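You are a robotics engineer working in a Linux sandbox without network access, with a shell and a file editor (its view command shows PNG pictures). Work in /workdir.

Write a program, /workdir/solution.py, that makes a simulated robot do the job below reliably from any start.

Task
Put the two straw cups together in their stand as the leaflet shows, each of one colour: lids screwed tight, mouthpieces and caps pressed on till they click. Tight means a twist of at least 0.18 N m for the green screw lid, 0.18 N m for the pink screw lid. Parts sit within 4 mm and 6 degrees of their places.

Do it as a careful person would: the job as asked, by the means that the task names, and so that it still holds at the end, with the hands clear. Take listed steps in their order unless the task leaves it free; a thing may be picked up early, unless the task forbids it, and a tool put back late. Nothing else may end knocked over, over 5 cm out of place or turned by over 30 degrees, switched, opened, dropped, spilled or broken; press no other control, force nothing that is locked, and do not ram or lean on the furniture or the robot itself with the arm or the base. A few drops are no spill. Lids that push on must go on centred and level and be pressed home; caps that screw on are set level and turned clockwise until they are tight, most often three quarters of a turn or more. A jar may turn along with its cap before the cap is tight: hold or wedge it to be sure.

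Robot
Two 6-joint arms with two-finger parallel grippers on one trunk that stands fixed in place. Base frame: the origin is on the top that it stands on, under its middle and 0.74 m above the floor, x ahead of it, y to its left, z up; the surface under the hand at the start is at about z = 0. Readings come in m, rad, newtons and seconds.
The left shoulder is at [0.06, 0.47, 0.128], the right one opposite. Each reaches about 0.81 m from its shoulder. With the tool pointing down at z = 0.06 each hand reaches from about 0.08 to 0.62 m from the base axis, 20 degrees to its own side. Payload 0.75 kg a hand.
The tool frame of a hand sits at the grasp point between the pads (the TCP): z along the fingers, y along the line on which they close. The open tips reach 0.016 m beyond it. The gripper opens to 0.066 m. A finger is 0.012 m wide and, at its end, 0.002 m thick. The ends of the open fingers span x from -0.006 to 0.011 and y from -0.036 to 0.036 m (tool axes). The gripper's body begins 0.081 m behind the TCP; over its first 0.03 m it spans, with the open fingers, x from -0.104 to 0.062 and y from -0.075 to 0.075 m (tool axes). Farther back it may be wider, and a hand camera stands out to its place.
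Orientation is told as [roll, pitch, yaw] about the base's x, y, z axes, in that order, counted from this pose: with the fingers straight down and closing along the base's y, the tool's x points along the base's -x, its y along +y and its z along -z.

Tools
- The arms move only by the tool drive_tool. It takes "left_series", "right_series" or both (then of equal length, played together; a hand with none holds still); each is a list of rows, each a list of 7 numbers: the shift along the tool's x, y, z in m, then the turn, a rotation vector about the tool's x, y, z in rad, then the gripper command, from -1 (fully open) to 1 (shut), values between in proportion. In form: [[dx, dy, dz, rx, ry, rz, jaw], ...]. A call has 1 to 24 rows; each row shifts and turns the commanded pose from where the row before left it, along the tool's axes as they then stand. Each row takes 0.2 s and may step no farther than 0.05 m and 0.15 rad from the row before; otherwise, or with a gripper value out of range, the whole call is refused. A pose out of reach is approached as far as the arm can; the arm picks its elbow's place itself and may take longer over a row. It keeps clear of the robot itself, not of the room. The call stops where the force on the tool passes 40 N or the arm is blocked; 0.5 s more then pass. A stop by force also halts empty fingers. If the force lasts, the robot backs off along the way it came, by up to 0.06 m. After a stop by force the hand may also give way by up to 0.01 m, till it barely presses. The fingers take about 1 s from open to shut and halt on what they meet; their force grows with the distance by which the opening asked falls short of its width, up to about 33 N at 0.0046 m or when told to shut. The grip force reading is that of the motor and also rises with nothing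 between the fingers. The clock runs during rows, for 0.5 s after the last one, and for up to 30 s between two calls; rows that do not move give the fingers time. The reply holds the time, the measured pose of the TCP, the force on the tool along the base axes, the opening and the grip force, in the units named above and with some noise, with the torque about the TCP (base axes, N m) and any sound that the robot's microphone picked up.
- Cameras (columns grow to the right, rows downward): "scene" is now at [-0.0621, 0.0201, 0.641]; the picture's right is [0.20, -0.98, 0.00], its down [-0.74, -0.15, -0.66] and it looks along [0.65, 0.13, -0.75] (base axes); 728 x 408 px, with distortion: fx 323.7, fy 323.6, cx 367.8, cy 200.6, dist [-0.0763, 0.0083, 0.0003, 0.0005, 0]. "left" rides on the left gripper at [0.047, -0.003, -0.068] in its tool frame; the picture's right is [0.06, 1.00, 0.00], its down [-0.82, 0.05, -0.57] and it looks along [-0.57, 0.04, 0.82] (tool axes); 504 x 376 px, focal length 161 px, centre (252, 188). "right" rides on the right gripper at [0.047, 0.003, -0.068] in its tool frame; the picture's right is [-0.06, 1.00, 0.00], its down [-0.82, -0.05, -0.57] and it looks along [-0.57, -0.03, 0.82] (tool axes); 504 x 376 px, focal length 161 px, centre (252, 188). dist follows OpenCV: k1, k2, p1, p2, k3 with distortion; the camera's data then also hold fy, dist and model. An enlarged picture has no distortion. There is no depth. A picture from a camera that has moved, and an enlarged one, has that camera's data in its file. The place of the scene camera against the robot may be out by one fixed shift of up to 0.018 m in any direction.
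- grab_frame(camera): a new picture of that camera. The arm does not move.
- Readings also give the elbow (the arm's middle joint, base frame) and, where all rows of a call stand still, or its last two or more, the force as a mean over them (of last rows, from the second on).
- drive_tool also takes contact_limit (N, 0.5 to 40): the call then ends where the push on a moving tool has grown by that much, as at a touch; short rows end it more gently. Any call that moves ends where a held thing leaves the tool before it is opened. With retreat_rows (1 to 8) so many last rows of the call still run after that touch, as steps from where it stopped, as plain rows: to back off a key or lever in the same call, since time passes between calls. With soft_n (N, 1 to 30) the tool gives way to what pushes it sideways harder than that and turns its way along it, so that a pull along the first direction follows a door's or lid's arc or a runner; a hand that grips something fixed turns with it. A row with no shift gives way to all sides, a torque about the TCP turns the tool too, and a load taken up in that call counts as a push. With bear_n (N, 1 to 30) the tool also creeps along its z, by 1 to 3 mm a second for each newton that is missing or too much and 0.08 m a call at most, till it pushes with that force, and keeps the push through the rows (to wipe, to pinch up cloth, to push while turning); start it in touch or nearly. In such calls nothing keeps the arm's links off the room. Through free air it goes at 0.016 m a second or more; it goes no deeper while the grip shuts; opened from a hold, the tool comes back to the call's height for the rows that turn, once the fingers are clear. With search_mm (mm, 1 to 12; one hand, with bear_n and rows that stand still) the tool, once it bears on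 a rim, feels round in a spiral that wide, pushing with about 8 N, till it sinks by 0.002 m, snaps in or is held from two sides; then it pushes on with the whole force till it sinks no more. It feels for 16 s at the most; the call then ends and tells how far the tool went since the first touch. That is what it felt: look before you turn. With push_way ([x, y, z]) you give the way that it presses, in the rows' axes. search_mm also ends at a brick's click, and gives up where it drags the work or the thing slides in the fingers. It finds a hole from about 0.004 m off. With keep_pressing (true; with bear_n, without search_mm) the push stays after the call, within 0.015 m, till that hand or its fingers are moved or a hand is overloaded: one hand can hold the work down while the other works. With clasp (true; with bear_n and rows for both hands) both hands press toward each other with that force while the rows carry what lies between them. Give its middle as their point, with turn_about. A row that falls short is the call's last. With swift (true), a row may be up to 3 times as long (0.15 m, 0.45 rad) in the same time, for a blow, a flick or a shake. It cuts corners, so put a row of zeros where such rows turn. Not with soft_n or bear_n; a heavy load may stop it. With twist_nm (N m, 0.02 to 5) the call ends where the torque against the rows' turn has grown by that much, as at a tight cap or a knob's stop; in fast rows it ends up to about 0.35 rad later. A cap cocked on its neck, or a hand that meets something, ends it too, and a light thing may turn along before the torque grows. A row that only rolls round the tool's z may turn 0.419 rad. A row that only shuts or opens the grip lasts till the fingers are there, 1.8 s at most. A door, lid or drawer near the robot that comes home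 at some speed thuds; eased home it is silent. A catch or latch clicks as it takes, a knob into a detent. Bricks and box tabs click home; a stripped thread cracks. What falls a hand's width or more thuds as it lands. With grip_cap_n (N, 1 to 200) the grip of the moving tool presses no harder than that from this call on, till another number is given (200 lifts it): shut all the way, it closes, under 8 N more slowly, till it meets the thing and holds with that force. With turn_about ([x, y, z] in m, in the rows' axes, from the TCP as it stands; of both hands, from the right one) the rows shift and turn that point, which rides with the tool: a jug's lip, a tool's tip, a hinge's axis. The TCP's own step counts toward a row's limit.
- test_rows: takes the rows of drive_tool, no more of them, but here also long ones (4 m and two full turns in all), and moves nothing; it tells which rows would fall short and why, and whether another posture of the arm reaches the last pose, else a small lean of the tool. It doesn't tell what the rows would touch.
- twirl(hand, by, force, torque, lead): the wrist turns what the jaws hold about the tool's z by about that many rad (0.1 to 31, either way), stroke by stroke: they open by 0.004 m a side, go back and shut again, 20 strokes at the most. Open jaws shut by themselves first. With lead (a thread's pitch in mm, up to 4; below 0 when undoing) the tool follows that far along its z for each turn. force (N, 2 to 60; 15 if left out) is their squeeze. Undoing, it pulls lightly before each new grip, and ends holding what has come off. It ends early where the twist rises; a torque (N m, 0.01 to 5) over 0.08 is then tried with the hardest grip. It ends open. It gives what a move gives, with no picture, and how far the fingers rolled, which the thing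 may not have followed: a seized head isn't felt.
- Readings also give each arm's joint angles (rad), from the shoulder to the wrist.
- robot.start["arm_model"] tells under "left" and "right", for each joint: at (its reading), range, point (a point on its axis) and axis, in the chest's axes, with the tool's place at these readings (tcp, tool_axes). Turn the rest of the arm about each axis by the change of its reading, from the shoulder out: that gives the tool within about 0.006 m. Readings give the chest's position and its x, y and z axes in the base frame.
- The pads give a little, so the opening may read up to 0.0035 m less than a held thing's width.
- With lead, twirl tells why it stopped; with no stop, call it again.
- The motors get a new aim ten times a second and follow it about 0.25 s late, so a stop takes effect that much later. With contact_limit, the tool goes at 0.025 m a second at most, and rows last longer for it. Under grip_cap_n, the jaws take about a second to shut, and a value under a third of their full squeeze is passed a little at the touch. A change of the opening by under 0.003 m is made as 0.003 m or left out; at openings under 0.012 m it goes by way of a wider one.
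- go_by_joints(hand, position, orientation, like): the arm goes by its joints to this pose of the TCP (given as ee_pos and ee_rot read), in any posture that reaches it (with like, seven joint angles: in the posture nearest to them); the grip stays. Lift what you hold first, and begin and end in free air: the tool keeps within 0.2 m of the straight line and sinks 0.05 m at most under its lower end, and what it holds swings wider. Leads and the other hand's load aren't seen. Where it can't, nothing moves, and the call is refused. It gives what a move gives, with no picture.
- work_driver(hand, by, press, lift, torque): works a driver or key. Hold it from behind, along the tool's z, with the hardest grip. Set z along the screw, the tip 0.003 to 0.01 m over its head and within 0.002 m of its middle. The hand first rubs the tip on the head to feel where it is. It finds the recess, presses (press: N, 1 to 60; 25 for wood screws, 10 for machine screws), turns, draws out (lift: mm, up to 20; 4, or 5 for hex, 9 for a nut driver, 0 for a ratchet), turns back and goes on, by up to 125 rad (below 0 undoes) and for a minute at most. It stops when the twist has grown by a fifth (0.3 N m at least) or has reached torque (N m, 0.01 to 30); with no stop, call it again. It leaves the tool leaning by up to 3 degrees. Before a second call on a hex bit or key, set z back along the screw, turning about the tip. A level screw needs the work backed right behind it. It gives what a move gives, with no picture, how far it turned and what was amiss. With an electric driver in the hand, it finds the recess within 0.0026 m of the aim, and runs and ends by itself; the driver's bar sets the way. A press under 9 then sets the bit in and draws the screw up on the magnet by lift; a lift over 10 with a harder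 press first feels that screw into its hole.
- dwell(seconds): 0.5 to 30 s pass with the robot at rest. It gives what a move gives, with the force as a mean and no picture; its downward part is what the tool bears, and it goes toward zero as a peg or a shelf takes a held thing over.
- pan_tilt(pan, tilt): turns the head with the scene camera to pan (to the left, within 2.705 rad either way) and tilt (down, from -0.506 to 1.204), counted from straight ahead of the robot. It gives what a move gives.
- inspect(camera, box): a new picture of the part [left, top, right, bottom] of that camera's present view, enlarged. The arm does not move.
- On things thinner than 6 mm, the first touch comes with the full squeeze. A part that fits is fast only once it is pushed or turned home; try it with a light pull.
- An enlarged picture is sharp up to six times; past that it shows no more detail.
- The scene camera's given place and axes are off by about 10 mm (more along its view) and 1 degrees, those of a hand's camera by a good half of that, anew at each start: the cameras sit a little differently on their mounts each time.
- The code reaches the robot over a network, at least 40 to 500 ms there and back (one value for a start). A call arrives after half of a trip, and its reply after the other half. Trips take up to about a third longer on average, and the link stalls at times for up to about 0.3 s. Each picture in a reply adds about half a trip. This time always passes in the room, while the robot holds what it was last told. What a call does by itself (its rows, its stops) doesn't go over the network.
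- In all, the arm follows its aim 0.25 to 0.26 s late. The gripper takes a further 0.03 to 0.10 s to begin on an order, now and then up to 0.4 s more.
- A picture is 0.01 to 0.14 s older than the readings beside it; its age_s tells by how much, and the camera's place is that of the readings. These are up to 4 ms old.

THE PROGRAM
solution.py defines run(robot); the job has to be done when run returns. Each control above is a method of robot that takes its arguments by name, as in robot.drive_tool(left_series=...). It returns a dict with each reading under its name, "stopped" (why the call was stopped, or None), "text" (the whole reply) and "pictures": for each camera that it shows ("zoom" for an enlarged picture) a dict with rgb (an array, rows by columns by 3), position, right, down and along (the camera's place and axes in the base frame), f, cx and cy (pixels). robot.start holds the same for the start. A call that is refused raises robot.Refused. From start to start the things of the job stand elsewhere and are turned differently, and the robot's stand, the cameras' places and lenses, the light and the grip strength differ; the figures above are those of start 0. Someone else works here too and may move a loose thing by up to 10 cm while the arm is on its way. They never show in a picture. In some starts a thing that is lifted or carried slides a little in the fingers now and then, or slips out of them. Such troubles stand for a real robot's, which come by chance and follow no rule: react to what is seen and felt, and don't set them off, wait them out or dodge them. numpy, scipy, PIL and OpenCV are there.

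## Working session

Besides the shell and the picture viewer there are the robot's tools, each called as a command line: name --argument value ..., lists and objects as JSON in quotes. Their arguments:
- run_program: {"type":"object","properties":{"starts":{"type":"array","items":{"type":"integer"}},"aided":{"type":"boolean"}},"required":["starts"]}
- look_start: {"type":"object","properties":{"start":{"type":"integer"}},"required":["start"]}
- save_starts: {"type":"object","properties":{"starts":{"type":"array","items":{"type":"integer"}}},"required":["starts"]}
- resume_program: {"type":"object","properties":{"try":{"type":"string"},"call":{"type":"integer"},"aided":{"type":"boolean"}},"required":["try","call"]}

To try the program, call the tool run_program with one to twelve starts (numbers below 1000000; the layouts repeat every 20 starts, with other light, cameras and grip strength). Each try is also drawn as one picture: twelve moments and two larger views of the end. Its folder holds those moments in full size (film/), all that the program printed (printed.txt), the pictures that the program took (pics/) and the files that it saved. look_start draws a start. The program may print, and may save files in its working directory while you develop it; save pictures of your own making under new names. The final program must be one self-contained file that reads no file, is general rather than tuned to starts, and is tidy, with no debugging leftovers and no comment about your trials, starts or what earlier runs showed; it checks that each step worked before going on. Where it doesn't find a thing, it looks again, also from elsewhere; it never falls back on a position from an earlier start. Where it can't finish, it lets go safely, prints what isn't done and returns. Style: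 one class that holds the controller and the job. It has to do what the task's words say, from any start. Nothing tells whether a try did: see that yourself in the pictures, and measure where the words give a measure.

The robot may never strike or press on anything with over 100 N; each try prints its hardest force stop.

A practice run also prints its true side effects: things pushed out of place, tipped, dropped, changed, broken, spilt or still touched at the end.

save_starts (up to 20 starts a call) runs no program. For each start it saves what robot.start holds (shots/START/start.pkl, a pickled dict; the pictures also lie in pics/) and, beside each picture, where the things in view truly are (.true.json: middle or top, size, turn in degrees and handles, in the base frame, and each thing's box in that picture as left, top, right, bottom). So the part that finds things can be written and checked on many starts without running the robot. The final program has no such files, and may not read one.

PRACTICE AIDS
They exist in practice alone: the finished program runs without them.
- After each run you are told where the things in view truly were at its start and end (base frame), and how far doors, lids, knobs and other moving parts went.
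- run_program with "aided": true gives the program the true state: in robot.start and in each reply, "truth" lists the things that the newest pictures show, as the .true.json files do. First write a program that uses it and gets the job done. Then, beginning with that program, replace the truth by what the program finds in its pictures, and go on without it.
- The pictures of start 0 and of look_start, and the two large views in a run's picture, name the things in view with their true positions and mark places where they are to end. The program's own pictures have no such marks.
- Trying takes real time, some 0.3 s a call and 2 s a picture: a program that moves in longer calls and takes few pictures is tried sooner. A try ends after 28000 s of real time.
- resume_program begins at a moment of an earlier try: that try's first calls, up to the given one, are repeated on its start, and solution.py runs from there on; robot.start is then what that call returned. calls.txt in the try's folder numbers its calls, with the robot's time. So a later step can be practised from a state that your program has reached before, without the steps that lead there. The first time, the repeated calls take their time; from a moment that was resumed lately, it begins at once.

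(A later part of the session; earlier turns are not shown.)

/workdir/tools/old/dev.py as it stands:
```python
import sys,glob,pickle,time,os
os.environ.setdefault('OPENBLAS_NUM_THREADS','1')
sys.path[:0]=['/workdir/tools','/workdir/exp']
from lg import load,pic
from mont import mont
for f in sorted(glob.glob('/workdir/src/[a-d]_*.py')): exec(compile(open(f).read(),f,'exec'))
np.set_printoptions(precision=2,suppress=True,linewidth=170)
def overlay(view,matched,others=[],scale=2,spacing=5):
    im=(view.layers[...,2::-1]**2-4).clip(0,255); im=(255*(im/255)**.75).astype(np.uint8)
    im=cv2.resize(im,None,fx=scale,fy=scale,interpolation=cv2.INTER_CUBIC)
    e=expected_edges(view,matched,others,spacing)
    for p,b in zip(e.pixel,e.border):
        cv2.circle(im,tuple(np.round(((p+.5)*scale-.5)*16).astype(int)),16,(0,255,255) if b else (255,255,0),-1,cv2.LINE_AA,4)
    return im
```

run_program --starts '[100,101,102,103,105,106,107,108,110,111]' --aided true

```text
start 100: the program ran to its end; ended at 1123 s after 832 calls; force stops 0; side effects: none; picture: runs/031_start100/film.png
truly, at the start (base frame, m): green cup middle [0.324, 0.402, 0.055], turned 107.0 degrees; green handle ring middle [0.45, 0.418, 0.016], turned -69.0 degrees; green valve straw middle [0.193, 0.188, 0.021], turned -86.0 degrees; pink cup middle [0.184, 0.047, 0.055], turned 169.0 degrees; pink handle ring middle [0.388, -0.235, 0.039], turned -90.0 degrees; pink valve straw middle [0.455, -0.158, 0.021], turned -55.0 degrees; green screw lid middle [0.101, 0.323, 0.014], turned -161.0 degrees; green mouthpiece middle [0.189, -0.052, 0.017], turned -89.0 degrees; green dust cap middle [0.265, 0.249, 0.031], turned 163.0 degrees; pink screw lid middle [0.225, -0.24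, 0.023], turned -90.0 degrees; pink mouthpiece middle [0.285, -0.15, 0.017], turned -94.0 degrees; pink dust cap middle [0.205, -0.087, 0.031], turned 131.0 degrees; white cup stand middle [0.31, 0.05, 0.024], turned -90.0 degrees; straw cup board middle [0.31, 0.05, 0.044], turned -90.0 degrees
truly, at the end (base frame, m): green cup middle [0.31, 0.119, 0.065], turned 73.0 degrees; green handle ring middle [0.309, 0.119, 0.074], turned 90.0 degrees; pink cup middle [0.31, -0.019, 0.065], turned 155.0 degrees; pink handle ring middle [0.309, -0.018, 0.074], turned -91.0 degrees; pink valve straw middle [0.32, -0.052, 0.094], turned 4.0 degrees; green screw lid middle [0.31, 0.119, 0.111], turned 59.0 degrees; green dust cap middle [0.31, 0.119, 0.145], turned 19.0 degrees; pink screw lid middle [0.225, -0.24, 0.023], turned -90.0 degrees; pink mouthpiece middle [0.285, -0.15, 0.017], turned -94.0 degrees; pink dust cap middle [0.223, -0.176, 0.031], turned 139.0 degrees; yellow t-shirt middle [0.286, 0.668, 0.032], its own corners (two of the hem, then the upper outer ends) [[0.29, 0.589, 0.001], [0.282, 0.661, 0.001], [0.384, 0.717, 0.001], [0.209, 0.613, 0.001]], the middle of its top edge [0.309, 0.752, 0.005], 21% lying open
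Not done: the pink valve straw (the pink valve straw is gone).
Not done: the pink screw lid (not begun).
Not done: the pink mouthpiece (not begun).
Not done: the pink dust cap (not begun).

start 101: the program ran to its end; ended at 1653 s after 1070 calls; force stops 0; side effects: none; picture: runs/031_start101/film.png
truly, at the start (base frame, m): green cup middle [0.116, 0.27, 0.046], turned 154.0 degrees; green handle ring middle [0.298, 0.379, 0.033], turned 167.0 degrees; green valve straw middle [0.273, 0.29, 0.027], turned -33.0 degrees; pink cup middle [0.211, 0.153, 0.055], turned -170.0 degrees; pink handle ring middle [0.388, -0.235, 0.039], turned -90.0 degrees; pink valve straw middle [0.488, -0.218, 0.057], turned 110.0 degrees; green screw lid middle [0.187, 0.035, 0.023], turned -75.0 degrees; green mouthpiece middle [0.211, 0.222, 0.017], turned -75.0 degrees; green dust cap middle [0.499, 0.395, 0.022], turned -19.0 degrees; pink screw lid middle [0.225, -0.24, 0.023], turned -90.0 degrees; pink mouthpiece middle [0.235, -0.07, 0.017], turned -59.0 degrees; pink dust cap middle [0.145, -0.091, 0.022], turned -18.0 degrees; white cup stand middle [0.31, 0.05, 0.024], turned -90.0 degrees; straw cup board middle [0.31, 0.05, 0.044], turned -90.0 degrees; straw cup leaflet middle [0.59, 0.079, 0.133], turned -89.0 degrees; yellow t-shirt middle [0.286, 0.668, 0.032], its own corners (two of the hem, then the upper outer ends) [[0.29, 0.589, 0.001], [0.282, 0.661, 0.001], [0.384, 0.717, 0.001], [0.209, 0.613, 0.001]], the middle of its top edge [0.309, 0.752, 0.005], 21% lying open
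truly, at the end (base frame, m): green cup middle [0.31, 0.118, 0.065], turned -6.0 degrees; green handle ring middle [0.309, 0.118, 0.074], turned -89.0 degrees; pink cup middle [0.309, -0.018, 0.065], turned -166.0 degrees; pink handle ring middle [0.309, -0.018, 0.074], turned -90.0 degrees; green screw lid middle [0.31, 0.118, 0.111], turned -60.0 degrees; green dust cap middle [0.31, 0.118, 0.145], turned -44.0 degrees; pink screw lid middle [0.309, -0.018, 0.111], turned -12.0 degrees; pink dust cap middle [0.309, -0.018, 0.145], turned -91.0 degrees; yellow t-shirt middle [0.286, 0.668, 0.032], its own corners (two of the hem, then the upper outer ends) [[0.29, 0.589, 0.001], [0.282, 0.661, 0.001], [0.384, 0.717, 0.001], [0.209, 0.613, 0.001]], the middle of its top edge [0.309, 0.752, 0.005], 21% lying open

start 102: the program ran to its end; ended at 1760 s after 1229 calls; force stops 0; side effects: none; picture: runs/031_start102/film.png
truly, at the start (base frame, m): green cup middle [0.102, 0.156, 0.028], turned -104.0 degrees; green handle ring middle [0.445, 0.428, 0.016], turned 113.0 degrees; green valve straw middle [0.232, 0.294, 0.027], turned -158.0 degrees; pink cup middle [0.413, -0.018, 0.055], turned -100.0 degrees; pink handle ring middle [0.388, -0.235, 0.039], turned -90.0 degrees; pink valve straw middle [0.419, -0.101, 0.027], turned 40.0 degrees; green screw lid middle [0.053, 0.219, 0.014], turned -81.0 degrees; green mouthpiece middle [0.233, 0.032, 0.017], turned 14.0 degrees; green dust cap middle [0.183, 0.171, 0.031], turned -114.0 degrees; pink screw lid middle [0.225, -0.24, 0.023], turned -90.0 degrees; pink mouthpiece middle [0.272, 0.227, 0.017], turned -11.0 degrees; pink dust cap middle [0.132, -0.076, 0.022],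 turned 9.0 degrees; white cup stand middle [0.31, 0.05, 0.024], turned -90.0 degrees; straw cup board middle [0.31, 0.05, 0.044], turned -90.0 degrees; straw cup leaflet middle [0.592, 0.063, 0.133], turned -89.0 degrees
truly, at the end (base frame, m): green cup middle [0.308, 0.114, 0.065], turned -37.0 degrees; green handle ring middle [0.307, 0.113, 0.074], turned -90.0 degrees; pink cup middle [0.308, -0.023, 0.065], turned -94.0 degrees; pink handle ring middle [0.309, -0.023, 0.074], turned -89.0 degrees; green screw lid middle [0.308, 0.114, 0.111], turned 128.0 degrees; green mouthpiece middle [0.308, 0.113, 0.146], turned -9.0 degrees; green dust cap middle [0.308, 0.114, 0.145], turned -5.0 degrees; pink screw lid middle [0.308, -0.023, 0.111], turned 4.0 degrees; pink dust cap middle [0.308, -0.023, 0.145], turned 85.0 degrees; yellow t-shirt middle [0.286, 0.668, 0.032], its own corners (two of the hem, then the upper outer ends) [[0.29, 0.589, 0.001], [0.282, 0.661, 0.001], [0.384, 0.717, 0.001], [0.209, 0.613, 0.001]], the middle of its top edge [0.309, 0.752, 0.005], 21% lying open

start 103: the program ran to its end; ended at 1459 s after 1185 calls; force stops 0; side effects: none; picture: runs/031_start103/film.png
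truly, at the start (base frame, m): green cup middle [0.306, 0.327, 0.055], turned -19.0 degrees; green handle ring middle [0.405, 0.464, 0.022], turned 86.0 degrees; green valve straw middle [0.24, -0.028, 0.021], turned 110.0 degrees; pink cup middle [0.1, -0.014, 0.046], turned -154.0 degrees; pink handle ring middle [0.438, -0.185, 0.039], turned -90.0 degrees; pink valve straw middle [0.458, 0.025, 0.027], turned 118.0 degrees; green screw lid middle [0.24, 0.155, 0.023], turned -169.0 degrees; green mouthpiece middle [0.515, 0.128, 0.008], turned 5.0 degrees; green dust cap middle [0.468, 0.235, 0.031], turned 24.0 degrees; pink screw lid middle [0.275, -0.19, 0.023], turned -90.0 degrees; pink mouthpiece middle [0.196, 0.236, 0.008], turned 143.0 degrees; pink dust cap middle [0.344, -0.405, 0.022], turned -78.0 degrees; white cup stand middle [0.36, 0.1, 0.024], turned -90.0 degrees; straw cup board middle [0.36, 0.1, 0.044], turned -90.0 degrees; straw cup leaflet middle [0.635, 0.1, 0.133], turned -90.0 degrees
truly, at the end (base frame, m): green cup middle [0.361, 0.17, 0.065], turned -37.0 degrees; green handle ring middle [0.36, 0.17, 0.074], turned 90.0 degrees; pink cup middle [0.357, 0.034, 0.065], turned -125.0 degrees; pink handle ring middle [0.356, 0.034, 0.074], turned -89.0 degrees; green screw lid middle [0.361, 0.17, 0.111], turned 20.0 degrees; green dust cap middle [0.361, 0.17, 0.145], turned 72.0 degrees; pink screw lid middle [0.357, 0.034, 0.111], turned -134.0 degrees; pink dust cap middle [0.357, 0.034, 0.145], turned -34.0 degrees; yellow t-shirt middle [0.336, 0.718, 0.032], its own corners (two of the hem, then the upper outer ends) [[0.34, 0.639, 0.001], [0.332, 0.711, 0.001], [0.434, 0.767, 0.001], [0.259, 0.663, 0.001]], the middle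 of its top edge [0.359, 0.802, 0.005], 21% lying open

start 105: the program ran to its end; ended at 1779 s after 1134 calls; force stops 0; side effects: none; picture: runs/031_start105/film.png
truly, at the start (base frame, m): green cup middle [0.256, 0.002, 0.055], turned 38.0 degrees; green handle ring middle [0.459, 0.324, 0.028], turned 4.0 degrees; green valve straw middle [0.195, 0.217, 0.057], turned 178.0 degrees; pink cup middle [0.479, 0.003, 0.055], turned -170.0 degrees; pink handle ring middle [0.438, -0.185, 0.039], turned -90.0 degrees; pink valve straw middle [0.215, 0.114, 0.057], turned -175.0 degrees; green screw lid middle [0.09, 0.262, 0.014], turned 139.0 degrees; green mouthpiece middle [0.461, 0.164, 0.017], turned 122.0 degrees; green dust cap middle [0.302, 0.329, 0.031], turned 26.0 degrees; pink screw lid middle [0.275, -0.19, 0.023], turned -90.0 degrees; pink mouthpiece middle [0.179, -0.064, 0.008], turned -88.0 degrees; pink dust cap middle [0.325, -0.118, 0.031], turned -76.0 degrees; white cup stand middle [0.36, 0.1, 0.024], turned -90.0 degrees; straw cup board middle [0.36, 0.1, 0.044], turned -90.0 degrees; straw cup leaflet middle [0.637, 0.11, 0.133], turned -92.0 degrees
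truly, at the end (base frame, m): green cup middle [0.359, 0.17, 0.065], turned 60.0 degrees; green handle ring middle [0.359, 0.17, 0.074], turned -90.0 degrees; pink cup middle [0.359, 0.034, 0.065], turned -164.0 degrees; pink handle ring middle [0.358, 0.034, 0.074], turned -90.0 degrees; green screw lid middle [0.359, 0.17, 0.111], turned -13.0 degrees; green dust cap middle [0.359, 0.17, 0.145], turned 46.0 degrees; pink screw lid middle [0.359, 0.034, 0.111], turned -74.0 degrees; pink mouthpiece middle [0.358, 0.035, 0.147], turned 27.0 degrees; pink dust cap middle [0.414, -0.649, 0.022], turned 78.0 degrees; yellow t-shirt middle [0.335, 0.718, 0.032], its own corners (two of the hem, then the upper outer ends) [[0.34, 0.639, 0.001], [0.332, 0.711, 0.001], [0.434, 0.767, 0.001], [0.258, 0.663, 0.001]], the middle of its top edge [0.358, 0.802, 0.005], 21% lying open
Not done: the pink dust cap (no hand can get at the pink dust cap).

start 106: the program ran to its end; ended at 2020 s after 1202 calls; force stops 1, the hardest at 40 N; side effects: none; picture: runs/031_start106/film.png
truly, at the start (base frame, m): green cup middle [0.259, 0.003, 0.055], turned -22.0 degrees; green handle ring middle [0.451, 0.439, 0.019], turned -171.0 degrees; green valve straw middle [0.265, 0.376, 0.027], turned 8.0 degrees; pink cup middle [0.25, -0.095, 0.055], turned -135.0 degrees; pink handle ring middle [0.438, -0.185, 0.039], turned -90.0 degrees; pink valve straw middle [0.498, 0.006, 0.021], turned 24.0 degrees; green screw lid middle [0.1, 0.269, 0.014], turned 164.0 degrees; green mouthpiece middle [0.484, 0.234, 0.017], turned 40.0 degrees; green dust cap middle [0.366, 0.27, 0.031], turned 113.0 degrees; pink screw lid middle [0.275, -0.19, 0.023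], turned -90.0 degrees; pink mouthpiece middle [0.458, 0.05, 0.017], turned -40.0 degrees; pink dust cap middle [0.423, -0.337, 0.022], turned 143.0 degrees; white cup stand middle [0.36, 0.1, 0.024], turned -90.0 degrees; straw cup board middle [0.36, 0.1, 0.044], turned -90.0 degrees; straw cup leaflet middle [0.635, 0.1, 0.133], turned -90.0 degrees
truly, at the end (base frame, m): green cup middle [0.357, 0.169, 0.065], turned -6.0 degrees; green handle ring middle [0.357, 0.169, 0.074], turned 90.0 degrees; pink cup middle [0.356, 0.034, 0.065], turned -144.0 degrees; pink handle ring middle [0.357, 0.033, 0.074], turned -90.0 degrees; green screw lid middle [0.357, 0.169, 0.111], turned 6.0 degrees; green dust cap middle [0.357, 0.169, 0.145], turned 72.0 degrees; pink screw lid middle [0.356, 0.034, 0.111], turned 85.0 degrees; pink dust cap middle [0.356, 0.034, 0.145], turned 8.0 degrees; yellow t-shirt middle [0.335, 0.718, 0.032], its own corners (two of the hem, then the upper outer ends) [[0.34, 0.639, 0.001], [0.332, 0.711, 0.001], [0.434, 0.767, 0.001], [0.258, 0.663, 0.001]], the middle of its top edge [0.358, 0.802, 0.005], 21% lying open

start 107: the program ran to its end; ended at 1483 s after 1176 calls; force stops 0; side effects: none; picture: runs/031_start107/film.png
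truly, at the start (base frame, m): green cup middle [0.461, 0.121, 0.055], turned -112.0 degrees; green handle ring middle [0.403, 0.243, 0.033], turned -16.0 degrees; green valve straw middle [0.186, 0.091, 0.057], turned 85.0 degrees; pink cup middle [0.227, -0.291, 0.055], turned -124.0 degrees; pink handle ring middle [0.438, -0.385, 0.039], turned -90.0 degrees; pink valve straw middle [0.464, -0.207, 0.025], turned -107.0 degrees; green screw lid middle [0.28, 0.113, 0.023], turned -124.0 degrees; green mouthpiece middle [0.452, -0.144, 0.017], turned 95.0 degrees; green dust cap middle [0.246, 0.007, 0.031], turned 167.0 degrees; pink screw lid middle [0.275, -0.39, 0.023], turned -90.0 degrees; pink mouthpiece middle [0.53, -0.273, 0.008], turned -150.0 degrees; pink dust cap middle [0.477, -0.066, 0.031], turned 132.0 degrees; white cup stand middle [0.36, -0.1, 0.024], turned -90.0 degrees; straw cup board middle [0.36, -0.1, 0.044], turned -90.0 degrees; straw cup leaflet middle [0.642, -0.082, 0.133], turned -91.0 degrees
truly, at the end (base frame, m): green cup middle [0.359, -0.033, 0.065], turned -70.0 degrees; green handle ring middle [0.36, -0.033, 0.074], turned -90.0 degrees; pink cup middle [0.36, -0.17, 0.065], turned -125.0 degrees; pink handle ring middle [0.361, -0.169, 0.074], turned -89.0 degrees; green screw lid middle [0.359, -0.033, 0.111], turned 65.0 degrees; green mouthpiece middle [0.36, -0.033, 0.146], turned -110.0 degrees; green dust cap middle [0.359, -0.033, 0.145], turned 40.0 degrees; pink screw lid middle [0.36, -0.17, 0.111], turned 104.0 degrees; pink mouthpiece middle [0.36, -0.169, 0.146], turned -50.0 degrees; pink dust cap middle [0.36, -0.17, 0.145], turned -7.0 degrees; yellow t-shirt middle [0.335, 0.518, 0.028], its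 own corners (two of the hem, then the upper outer ends) [[0.342, 0.44, 0.001], [0.337, 0.515, 0.001], [0.434, 0.569, 0.001], [0.258, 0.463, 0.001]], the middle of its top edge [0.359, 0.604, 0.005], 21% lying open

start 108: the program ran to its end; ended at 1705 s after 1242 calls; force stops 1, the hardest at 40 N; side effects: none; picture: runs/031_start108/film.png
truly, at the start (base frame, m): green cup middle [0.105, 0.144, 0.046], turned -148.0 degrees; green handle ring middle [0.446, 0.407, 0.024], turned -65.0 degrees; green valve straw middle [0.363, 0.434, 0.021], turned 6.0 degrees; pink cup middle [0.079, -0.113, 0.028], turned 87.0 degrees; pink handle ring middle [0.388, -0.235, 0.039], turned -90.0 degrees; pink valve straw middle [0.485, -0.253, 0.057], turned -62.0 degrees; green screw lid middle [0.287, 0.243, 0.023], turned 23.0 degrees; green mouthpiece middle [0.313, -0.128, 0.017], turned 143.0 degrees; green dust cap middle [0.427, 0.051, 0.031], turned 156.0 degrees; pink screw lid middle [0.225, -0.24, 0.023], turned -90.0 degrees; pink mouthpiece middle [0.205, -0.18, 0.017], turned 73.0 degrees; pink dust cap middle [0.404, -0.06, 0.031], turned 119.0 degrees; white cup stand middle [0.31, 0.05, 0.024], turned -90.0 degrees; straw cup board middle [0.31, 0.05, 0.044], turned -90.0 degrees; straw cup leaflet middle [0.59, 0.061, 0.133], turned -91.0 degrees
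truly, at the end (base frame, m): green cup middle [0.311, 0.118, 0.065], turned 55.0 degrees; green handle ring middle [0.311, 0.118, 0.074], turned 91.0 degrees; pink cup middle [0.309, -0.018, 0.065], turned -162.0 degrees; pink handle ring middle [0.309, -0.018, 0.074], turned 90.0 degrees; green screw lid middle [0.311, 0.118, 0.111], turned 24.0 degrees; green dust cap middle [0.311, 0.118, 0.145], turned -1.0 degrees; pink screw lid middle [0.309, -0.018, 0.111], turned -178.0 degrees; pink dust cap middle [0.309, -0.018, 0.145], turned -53.0 degrees; yellow t-shirt middle [0.285, 0.668, 0.032], its own corners (two of the hem, then the upper outer ends) [[0.29, 0.589, 0.001], [0.282, 0.661, 0.001], [0.384, 0.717, 0.001], [0.209, 0.613, 0.001]], the middle of its top edge [0.309, 0.752, 0.005], 21% lying open

start 110: the program ran to its end; ended at 1937 s after 1290 calls; force stops 0; side effects: cups green cover on the floor; picture: runs/031_start110/film.png
truly, at the start (base frame, m): green cup middle [0.235, -0.005, 0.055], turned 27.0 degrees; green handle ring middle [0.497, 0.288, 0.024], turned -35.0 degrees; green valve straw middle [0.373, 0.125, 0.027], turned 15.0 degrees; pink cup middle [0.232, -0.246, 0.055], turned 167.0 degrees; pink handle ring middle [0.438, -0.335, 0.039], turned -90.0 degrees; pink valve straw middle [0.203, -0.137, 0.057], turned -26.0 degrees; green screw lid middle [0.105, 0.09, 0.014], turned -69.0 degrees; green mouthpiece middle [0.261, -0.081, 0.017], turned -155.0 degrees; green dust cap middle [0.27, 0.146, 0.031], turned -40.0 degrees; pink screw lid middle [0.275, -0.34, 0.023], turned -90.0 degrees; pink mouthpiece middle [0.207, -0.355, 0.008], turned 154.0 degrees; pink dust cap middle [0.523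, -0.353, 0.022], turned 156.0 degrees; yellow t-shirt middle [0.335, 0.568, 0.032], its own corners (two of the hem, then the upper outer ends) [[0.34, 0.489, 0.001], [0.332, 0.561, 0.001], [0.434, 0.617, 0.001], [0.259, 0.513, 0.001]], the middle of its top edge [0.358, 0.652, 0.005], 21% lying open
truly, at the end (base frame, m): green cup middle [0.359, 0.017, 0.065], turned 41.0 degrees; green handle ring middle [0.359, 0.016, 0.074], turned -92.0 degrees; green valve straw middle [0.36, 0.016, 0.088], turned -25.0 degrees; pink cup middle [0.358, -0.12, 0.065], turned 159.0 degrees; pink handle ring middle [0.358, -0.12, 0.074], turned -90.0 degrees; green screw lid middle [0.359, 0.017, 0.111], turned 165.0 degrees; green mouthpiece middle [0.36, 0.016, 0.146], turned 51.0 degrees; pink screw lid middle [0.358, -0.12, 0.111], turned 92.0 degrees; pink dust cap middle [0.358, -0.12, 0.145], turned -17.0 degrees; yellow t-shirt middle [0.335, 0.568, 0.032], its own corners (two of the hem, then the upper outer ends) [[0.34, 0.489, 0.001], [0.332, 0.561, 0.001], [0.434, 0.617, 0.001], [0.259, 0.513, 0.001]], the middle of its top edge [0.358, 0.652, 0.005], 21% lying open
Not done: the green dust cap (the green dust cap isn't where it should be).

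start 111: the program ran to its end; ended at 1385 s after 1134 calls; force stops 0; side effects: none; picture: runs/031_start111/film.png
truly, at the start (base frame, m): green cup middle [0.26, 0.138, 0.055], turned -4.0 degrees; green handle ring middle [0.532, 0.299, 0.024], turned -80.0 degrees; green valve straw middle [0.198, 0.012, 0.057], turned -4.0 degrees; pink cup middle [0.103, -0.044, 0.046], turned 116.0 degrees; pink handle ring middle [0.438, -0.285, 0.039], turned -90.0 degrees; pink valve straw middle [0.452, -0.053, 0.027], turned 43.0 degrees; green screw lid middle [0.381, 0.336, 0.023], turned -78.0 degrees; green mouthpiece middle [0.181, 0.189, 0.008], turned -66.0 degrees; green dust cap middle [0.456, 0.118, 0.031], turned 37.0 degrees; pink screw lid middle [0.275, -0.29, 0.023], turned -90.0 degrees; pink mouthpiece middle [0.19, 0.258, 0.008], turned 0.0 degrees; pink dust cap middle [0.191, -0.257, 0.022], turned -30.0 degrees; white cup stand middle [0.36, 0.0, 0.024], turned -90.0 degrees; straw cup board middle [0.36, 0.0, 0.044], turned -90.0 degrees; straw cup leaflet middle [0.641, -0.006, 0.133], turned -89.0 degrees
truly, at the end (base frame, m): green cup middle [0.359, 0.069, 0.065], turned 10.0 degrees; green handle ring middle [0.358, 0.068, 0.074], turned -90.0 degrees; pink cup middle [0.358, -0.068, 0.065], turned -35.0 degrees; pink handle ring middle [0.359, -0.068, 0.074], turned -89.0 degrees; green screw lid middle [0.359, 0.069, 0.111], turned 83.0 degrees; green dust cap middle [0.359, 0.069, 0.145], turned -83.0 degrees; pink screw lid middle [0.358, -0.068, 0.111], turned 93.0 degrees; pink dust cap middle [0.358, -0.068, 0.145], turned -100.0 degrees; yellow t-shirt middle [0.335, 0.618, 0.032], its own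 corners (two of the hem, then the upper outer ends) [[0.34, 0.539, 0.001], [0.332, 0.611, 0.001], [0.434, 0.667, 0.001], [0.259, 0.563, 0.001]], the middle of its top edge [0.358, 0.702, 0.005], 21% lying open
```

```bash
cd /workdir/tools; python3 end.py '031_*' | cut -c1-220 | head -150
```

```text
031_start100 t 1123.4 yaw [0.0, -1.0] BAD p.straw[ 10 -34   6]t0 p.lid[ -85 -222  -88]t0 p.mouth[ -25 -132 -129]t90 p.cap[ -87 -158 -114]t90
     [224 o47] DROP pink handle ring [ 353.62 -103.32 182.12] 0.59
     [225 o47] HEARD thud
     [227 o47] TROUBLE the pink handle ring has slipped out
     [332 o79] DROP pink valve straw [318.12 -55.27 209.84] 0.67
     [333 o79] HEARD thud
     [335 o79] TROUBLE the pink valve straw has slipped out
     [338 o81] TROUBLE the pink valve straw isn't where it should be
     [346 o84] TROUBLE the pink valve straw is gone
     [359 o87] plan pink valve straw right 5.55 1.60 2.08 inf tilt 14.49 60.00 (STOPOVER [0.1 0.18 0. ] 75.00) 7.00
     [362 o89] TROUBLE the pink valve straw is gone
     [377 o95] TROUBLE the pink valve straw is gone
     [406 o107] TROUBLE the pink valve straw is nowhere to be seen
     [409 o109] TROUBLE the pink valve straw isn't where it should be
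     [417 o112] TROUBLE the pink valve straw is gone
     [430 o115] plan pink valve straw right 6.71 1.60 3.24 inf tilt 15.05 60.00 (STOPOVER [0.1 0.18 0. ] 75.00) 7.0
     [433 o117] TROUBLE the pink valve straw is gone
     [446 o122] TROUBLE the pink valve straw is gone
     [467 o130] plan pink valve straw left 5.68 1.60 1.94 inf tilt 24.20 100.00 (STOPOVER [0.1 0.18 0. ] 75.00) 7.0
     [471 o132] TROUBLE the pink valve straw is gone
     [483 o136] TROUBLE the pink valve straw is gone
     [627 o162] UNSCREW green (-0.13 -0.14 -0.10 -0.09 -0.09 -0.10 -0.12 -0.04 -0.05) (73.00 61.00) (77.00 73.00)
     [667 o169] plan pink dust cap right 6.01 1.40 1.78 1.37 tilt 20.38 70.00 (STOPOVER [0.1 0.12 0. ] 0.00) 44.40 
     [677 o172] DROP pink dust cap [ 196.71 -160.25 113.3 ] 0.35
     [680 o172] TROUBLE the pink dust cap has slipped out
031_start101 t 1653.1 yaw [1.0, 0.0] OK
     [65 o5] DROP green cup [104.85 266.79 133.05] 0.10
     [68 o5] TROUBLE the green cup has slipped out
     [293 o65] DROP green valve straw [296.01 118.75 183.84] 1.00
     [294 o65] HEARD thud
     [296 o65] TROUBLE the green valve straw has slipped out
     [315 o71] DROP pink valve straw [ 478.38 -218.79 151.45] 0.08
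     [316 o71] HEARD thud
     [318 o71] TROUBLE the pink valve straw has slipped out
     [381 o89] DROP green screw lid [202.94 51.91 170.05] 0.43
     [382 o89] HEARD thud
     [384 o89] TROUBLE the green screw lid has slipped out
     [539 o115] UNSCREW green (-0.13 -0.17 -0.14 -0.13 -0.11 -0.10 -0.12 -0.08 -0.09) (174.00 122.00) (179.00 134.0
     [596 o125] DROP pink screw lid [ 251.59 -149.04 125.57] 0.36
     [597 o125] HEARD thud
     [599 o125] TROUBLE the pink screw lid has slipped out
     [742 o151] UNSCREW pink (-0.12 -0.16 -0.14 -0.12 -0.11 -0.06 -0.09 -0.10 -0.12) (-167.00 -9.00) (-163.00 3.00)
     [866 o179] DROP pink mouthpiece [262.24 -21.76 187.99] 0.76
     [867 o179] HEARD thud
     [869 o179] TROUBLE the pink mouthpiece has slipped out
     [872 o181] TROUBLE the pink mouthpiece isn't where it should be
     [970 o203] DROP green dust cap [298.35 120.66 255.8 ] 0.86
     [971 o203] HEARD thud
     [973 o203] TROUBLE the green dust cap has slipped out
031_start102 t 1759.6 yaw [1.0, 2.0] OK
     [64 o5] DROP green cup [138.3 116.39 113.74] 0.25
     [67 o5] TROUBLE the green cup has slipped out
     [308 o65] DROP green valve straw [312.83 133.79 192.6 ] 0.86
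     [311 o65] TROUBLE the green valve straw has slipped out
     [314 o67] TROUBLE the green valve straw isn't where it should be
     [545 o121] UNSCREW green (-0.14 -0.14 -0.06 -0.10 -0.08 -0.07 -0.05 -0.04 -0.05) (-36.00 131.00) (-32.00 144.0
     [725 o153] UNSCREW pink (-0.14 -0.12 -0.12 -0.12 -0.09 -0.04 -0.07 -0.08 -0.07) (-95.00 6.00) (-91.00 19.00)
     [829 o173] TROUBLE the green mouthpiece doesn't sit right
     [926 o201] TROUBLE the green mouthpiece doesn't go on
     [986 o216] DROP pink mouthpiece [263.34 215.16 234.52] 0.30
     [987 o216] HEARD thud
     [989 o216] TROUBLE the pink mouthpiece has slipped out
     [1150 o260] DROP pink dust cap [206. -53.65 209.07] 0.48
     [1151 o260] HEARD thud
     [1153 o260] TROUBLE the pink dust cap has slipped out
031_start103 t 1459.4 yaw [1.0, 2.0] OK
     [281 o61] DROP green valve straw [315.09 42.47 190.69] 0.42
     [282 o61] HEARD thud
     [284 o61] TROUBLE the green valve straw has slipped out
     [511 o115] UNSCREW green (-0.14 -0.11 -0.11 -0.11 -0.09 -0.07 -0.06 -0.07 -0.10) (-37.00 23.00) (-33.00 35.00)
     [557 o124] TROUBLE the pink screw lid is gone
     [574 o128] DROP pink screw lid [352.6 -5.74 204.43] 0.82
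     [575 o128] HEARD thud
     [577 o128] TROUBLE the pink screw lid has slipped out
     [581 o130] TROUBLE the pink screw lid isn't where it should be
     [586 o131] plan pink screw lid left 5.84 0.80 1.11 inf tilt 41.15 140.00 (STOPOVER [0.15 0.01 0.03] 90.00) 59.
     [597 o134] put down pink screw lid [151.6 8.07 33.81]
     [612 o135] plan pink screw lid left 6.10 0.80 1.32 inf tilt 39.35 140.00 (STOPOVER [0.15 0.01 0.03] 90.00) 59.
     [622 o138] put down pink screw lid [153.02 5.23 38.92]
     [634 o139] plan pink screw lid left 5.92 0.80 1.28 inf tilt 50.00 130.00 (STOPOVER [0.15 0.01 0.03] 90.00) 59.
     [645 o142] put down pink screw lid [152.04 7.32 35.24]
     [807 o168] UNSCREW pink (-0.15 -0.17 -0.13 -0.10 -0.09 -0.09 -0.08 -0.08 -0.08) (-125.00 -130.00) (-122.00 -11
     [857 o178] DROP green mouthpiece [369.65 157.79 334.55] 0.74
     [858 o178] HEARD thud, thud
     [860 o178] TROUBLE the green mouthpiece has slipped out
     [864 o180] TROUBLE the green mouthpiece isn't where it should be
     [873 o183] plan green mouthpiece left 6.86 1.30 2.42 inf tilt 15.04 90.00 (STOPOVER [0.15 0.01 0.01] 90.00) 17
     [883 o186] put down green mouthpiece [153.53 4.84 21.97]
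     [1118 o244] DROP pink dust cap [ 405.46 -235.4 122.07] 0.44
     [1121 o244] TROUBLE the pink dust cap has slipped out
031_start105 t 1730.1 yaw [0.0, 0.0] BAD p.cap[  55 -683 -123]t90
     [177 o33] DROP green handle ring [378.89 164.48 151.18] 1.00
     [180 o33] TROUBLE the green handle ring has slipped out
     [199 o39] DROP pink handle ring [ 446.72 -138.02 167.44] 0.32
     [202 o39] TROUBLE the pink handle ring has slipped out
     [214 o43] plan pink handle ring right 8.18 2.00 3.30 inf tilt 56.74 120.00 (STOPOVER [ 0.09 -0.13 0.03] 80.00)
     [229 o46] put down pink handle ring [ 78.8 -187.53 34.97]
     [241 o47] TROUBLE no free way for the right arm
     [245 o48] TROUBLE no free way for the right arm
     [355 o80] DROP pink valve straw [283.12 74.08 204.27] 0.47
     [356 o80] HEARD thud
     [358 o80] TROUBLE the pink valve straw has slipped out
     [545 o120] UNSCREW green (-0.14 -0.16 -0.14 -0.14 -0.09 -0.12 -0.09 -0.09 -0.12) (60.00 -10.00) (64.00 1.00)
     [599 o130] DROP pink screw lid [362.28 -7.77 213.44] 0.86
     [600 o130] HEARD thud, thud
     [602 o130] TROUBLE the pink screw lid has slipped out
     [606 o132] TROUBLE the pink screw lid isn't where it should be
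     [611 o133] plan pink screw lid left 6.60 0.80 1.61 inf tilt 30.78 150.00 (STOPOVER [0.15 0.05 0.03] 90.00) 59.
     [622 o136] put down pink screw lid [153.62 45.44 38.6 ]
     [771 o162] UNSCREW pink (-0.17 -0.18 -0.29 -0.26 -0.30 -0.24 -0.23 -0.13 -0.12) (-165.00 -72.00) (-157.00 -60.
     [830 o174] DROP green mouthpiece [381.43 159.48 267.31] 0.79
     [831 o174] HEARD thud
     [833 o174] TROUBLE the green mouthpiece has slipped out
     [836 o176] TROUBLE the green mouthpiece isn't where it should be
     [1009 o216] DROP green dust cap [329.95 219.48 185.92] 0.48
     [1010 o216] HEARD thud
     [1012 o216] TROUBLE the green dust cap has slipped out
     [1090 o235] TROUBLE no hand can get at the pink dust cap
     [1094 o236] TROUBLE no hand can get at the pink dust cap
     [1098 o237] TROUBLE no hand can get at the pink dust cap
     [1102 o238] TROUBLE no hand can get at the pink dust cap
     [1106 o239] TROUBLE no hand can get at the pink dust cap
     [1110 o240] TROUBLE no hand can get at the pink dust cap
     [1114 o241] TROUBLE no hand can get at the pink dust cap
     [1118 o242] TROUBLE no hand can get at the pink dust cap
     [1122 o243] TROUBLE no hand can get at the pink dust cap
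     [1126 o244] TROUBLE no hand can get at the pink dust cap
     [1130 o245] TROUBLE no hand can get at the pink dust cap
     [1134 o246] TROUBLE no hand can get at the pink dust cap
031_start106 t 2019.5 yaw [0.0, 0.0] OK
     [128 o19] DROP pink cup [357.1 40.44 109.61] 1.00
     [131 o19] TROUBLE the pink cup has slipped out
     [196 o35] TROUBLE the green handle ring doesn't sit right
     [260 o53] DROP pink handle ring [ 429.82 -153.15 163.28] 0.22
     [263 o53] TROUBLE the pink handle ring has slipped out
     [374 o85] DROP pink valve straw [398.73 53.04 187.55] 0.78
     [377 o85] TROUBLE the pink valve straw has slipped out
     [381 o87] TROUBLE the pink valve straw isn't where it should be
     [386 o88] plan pink valve straw left 5.40 1.20 1.36 inf tilt 24.52 130.00 (STOPOVER [0.16 0.06 0. ] 75.00) 7.0
     [390 o90] plan pink valve straw left 5.52 1.20 1.75 inf tilt 55.22 110.00 (STOPOVER [0.16 0.06 0. ] 75.00) 7.0
     [406 o93] put down pink valve straw [161.97 2.5 25.01]
     [599 o135] UNSCREW green (-0.14 -0.21 -0.22 -0.26 -0.31 -0.22 -0.22 -0.19 -0.06) (-5.00 10.00) (4.00 23.00)
     [856 o169] UNSCREW pink (-0.20 -0.17 -0.23 -0.24 -0.26 -0.27 -0.17 -0.22) (36.00 -92.00) (44.00 -83.00)
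     [913 o179] DROP green mouthpiece [481.37 242.61 99.41] 0.10
     [916 o179] TROUBLE the green mouthpiece has slipped out
031_start107 t 1483.4 yaw [0.0, 1.0] OK
     [67 o5] DROP green cup [317.74 456.89 183.91] 0.42
     [70 o5] TROUBLE the green cup has slipped out
     [192 o37] DROP green handle ring [419.66 131.42 164.87] 0.44
     [195 o37] TROUBLE the green handle ring has slipped out
```

```bash
cd /workdir; wc -l src/*.py
```

```text
   203 src/a_geom.py
    85 src/b_parts.py
   328 src/c_vision.py
   225 src/d_find.py
   132 src/e_arm.py
   121 src/f_plan.py
   815 src/g_job.py
  1909 total
```

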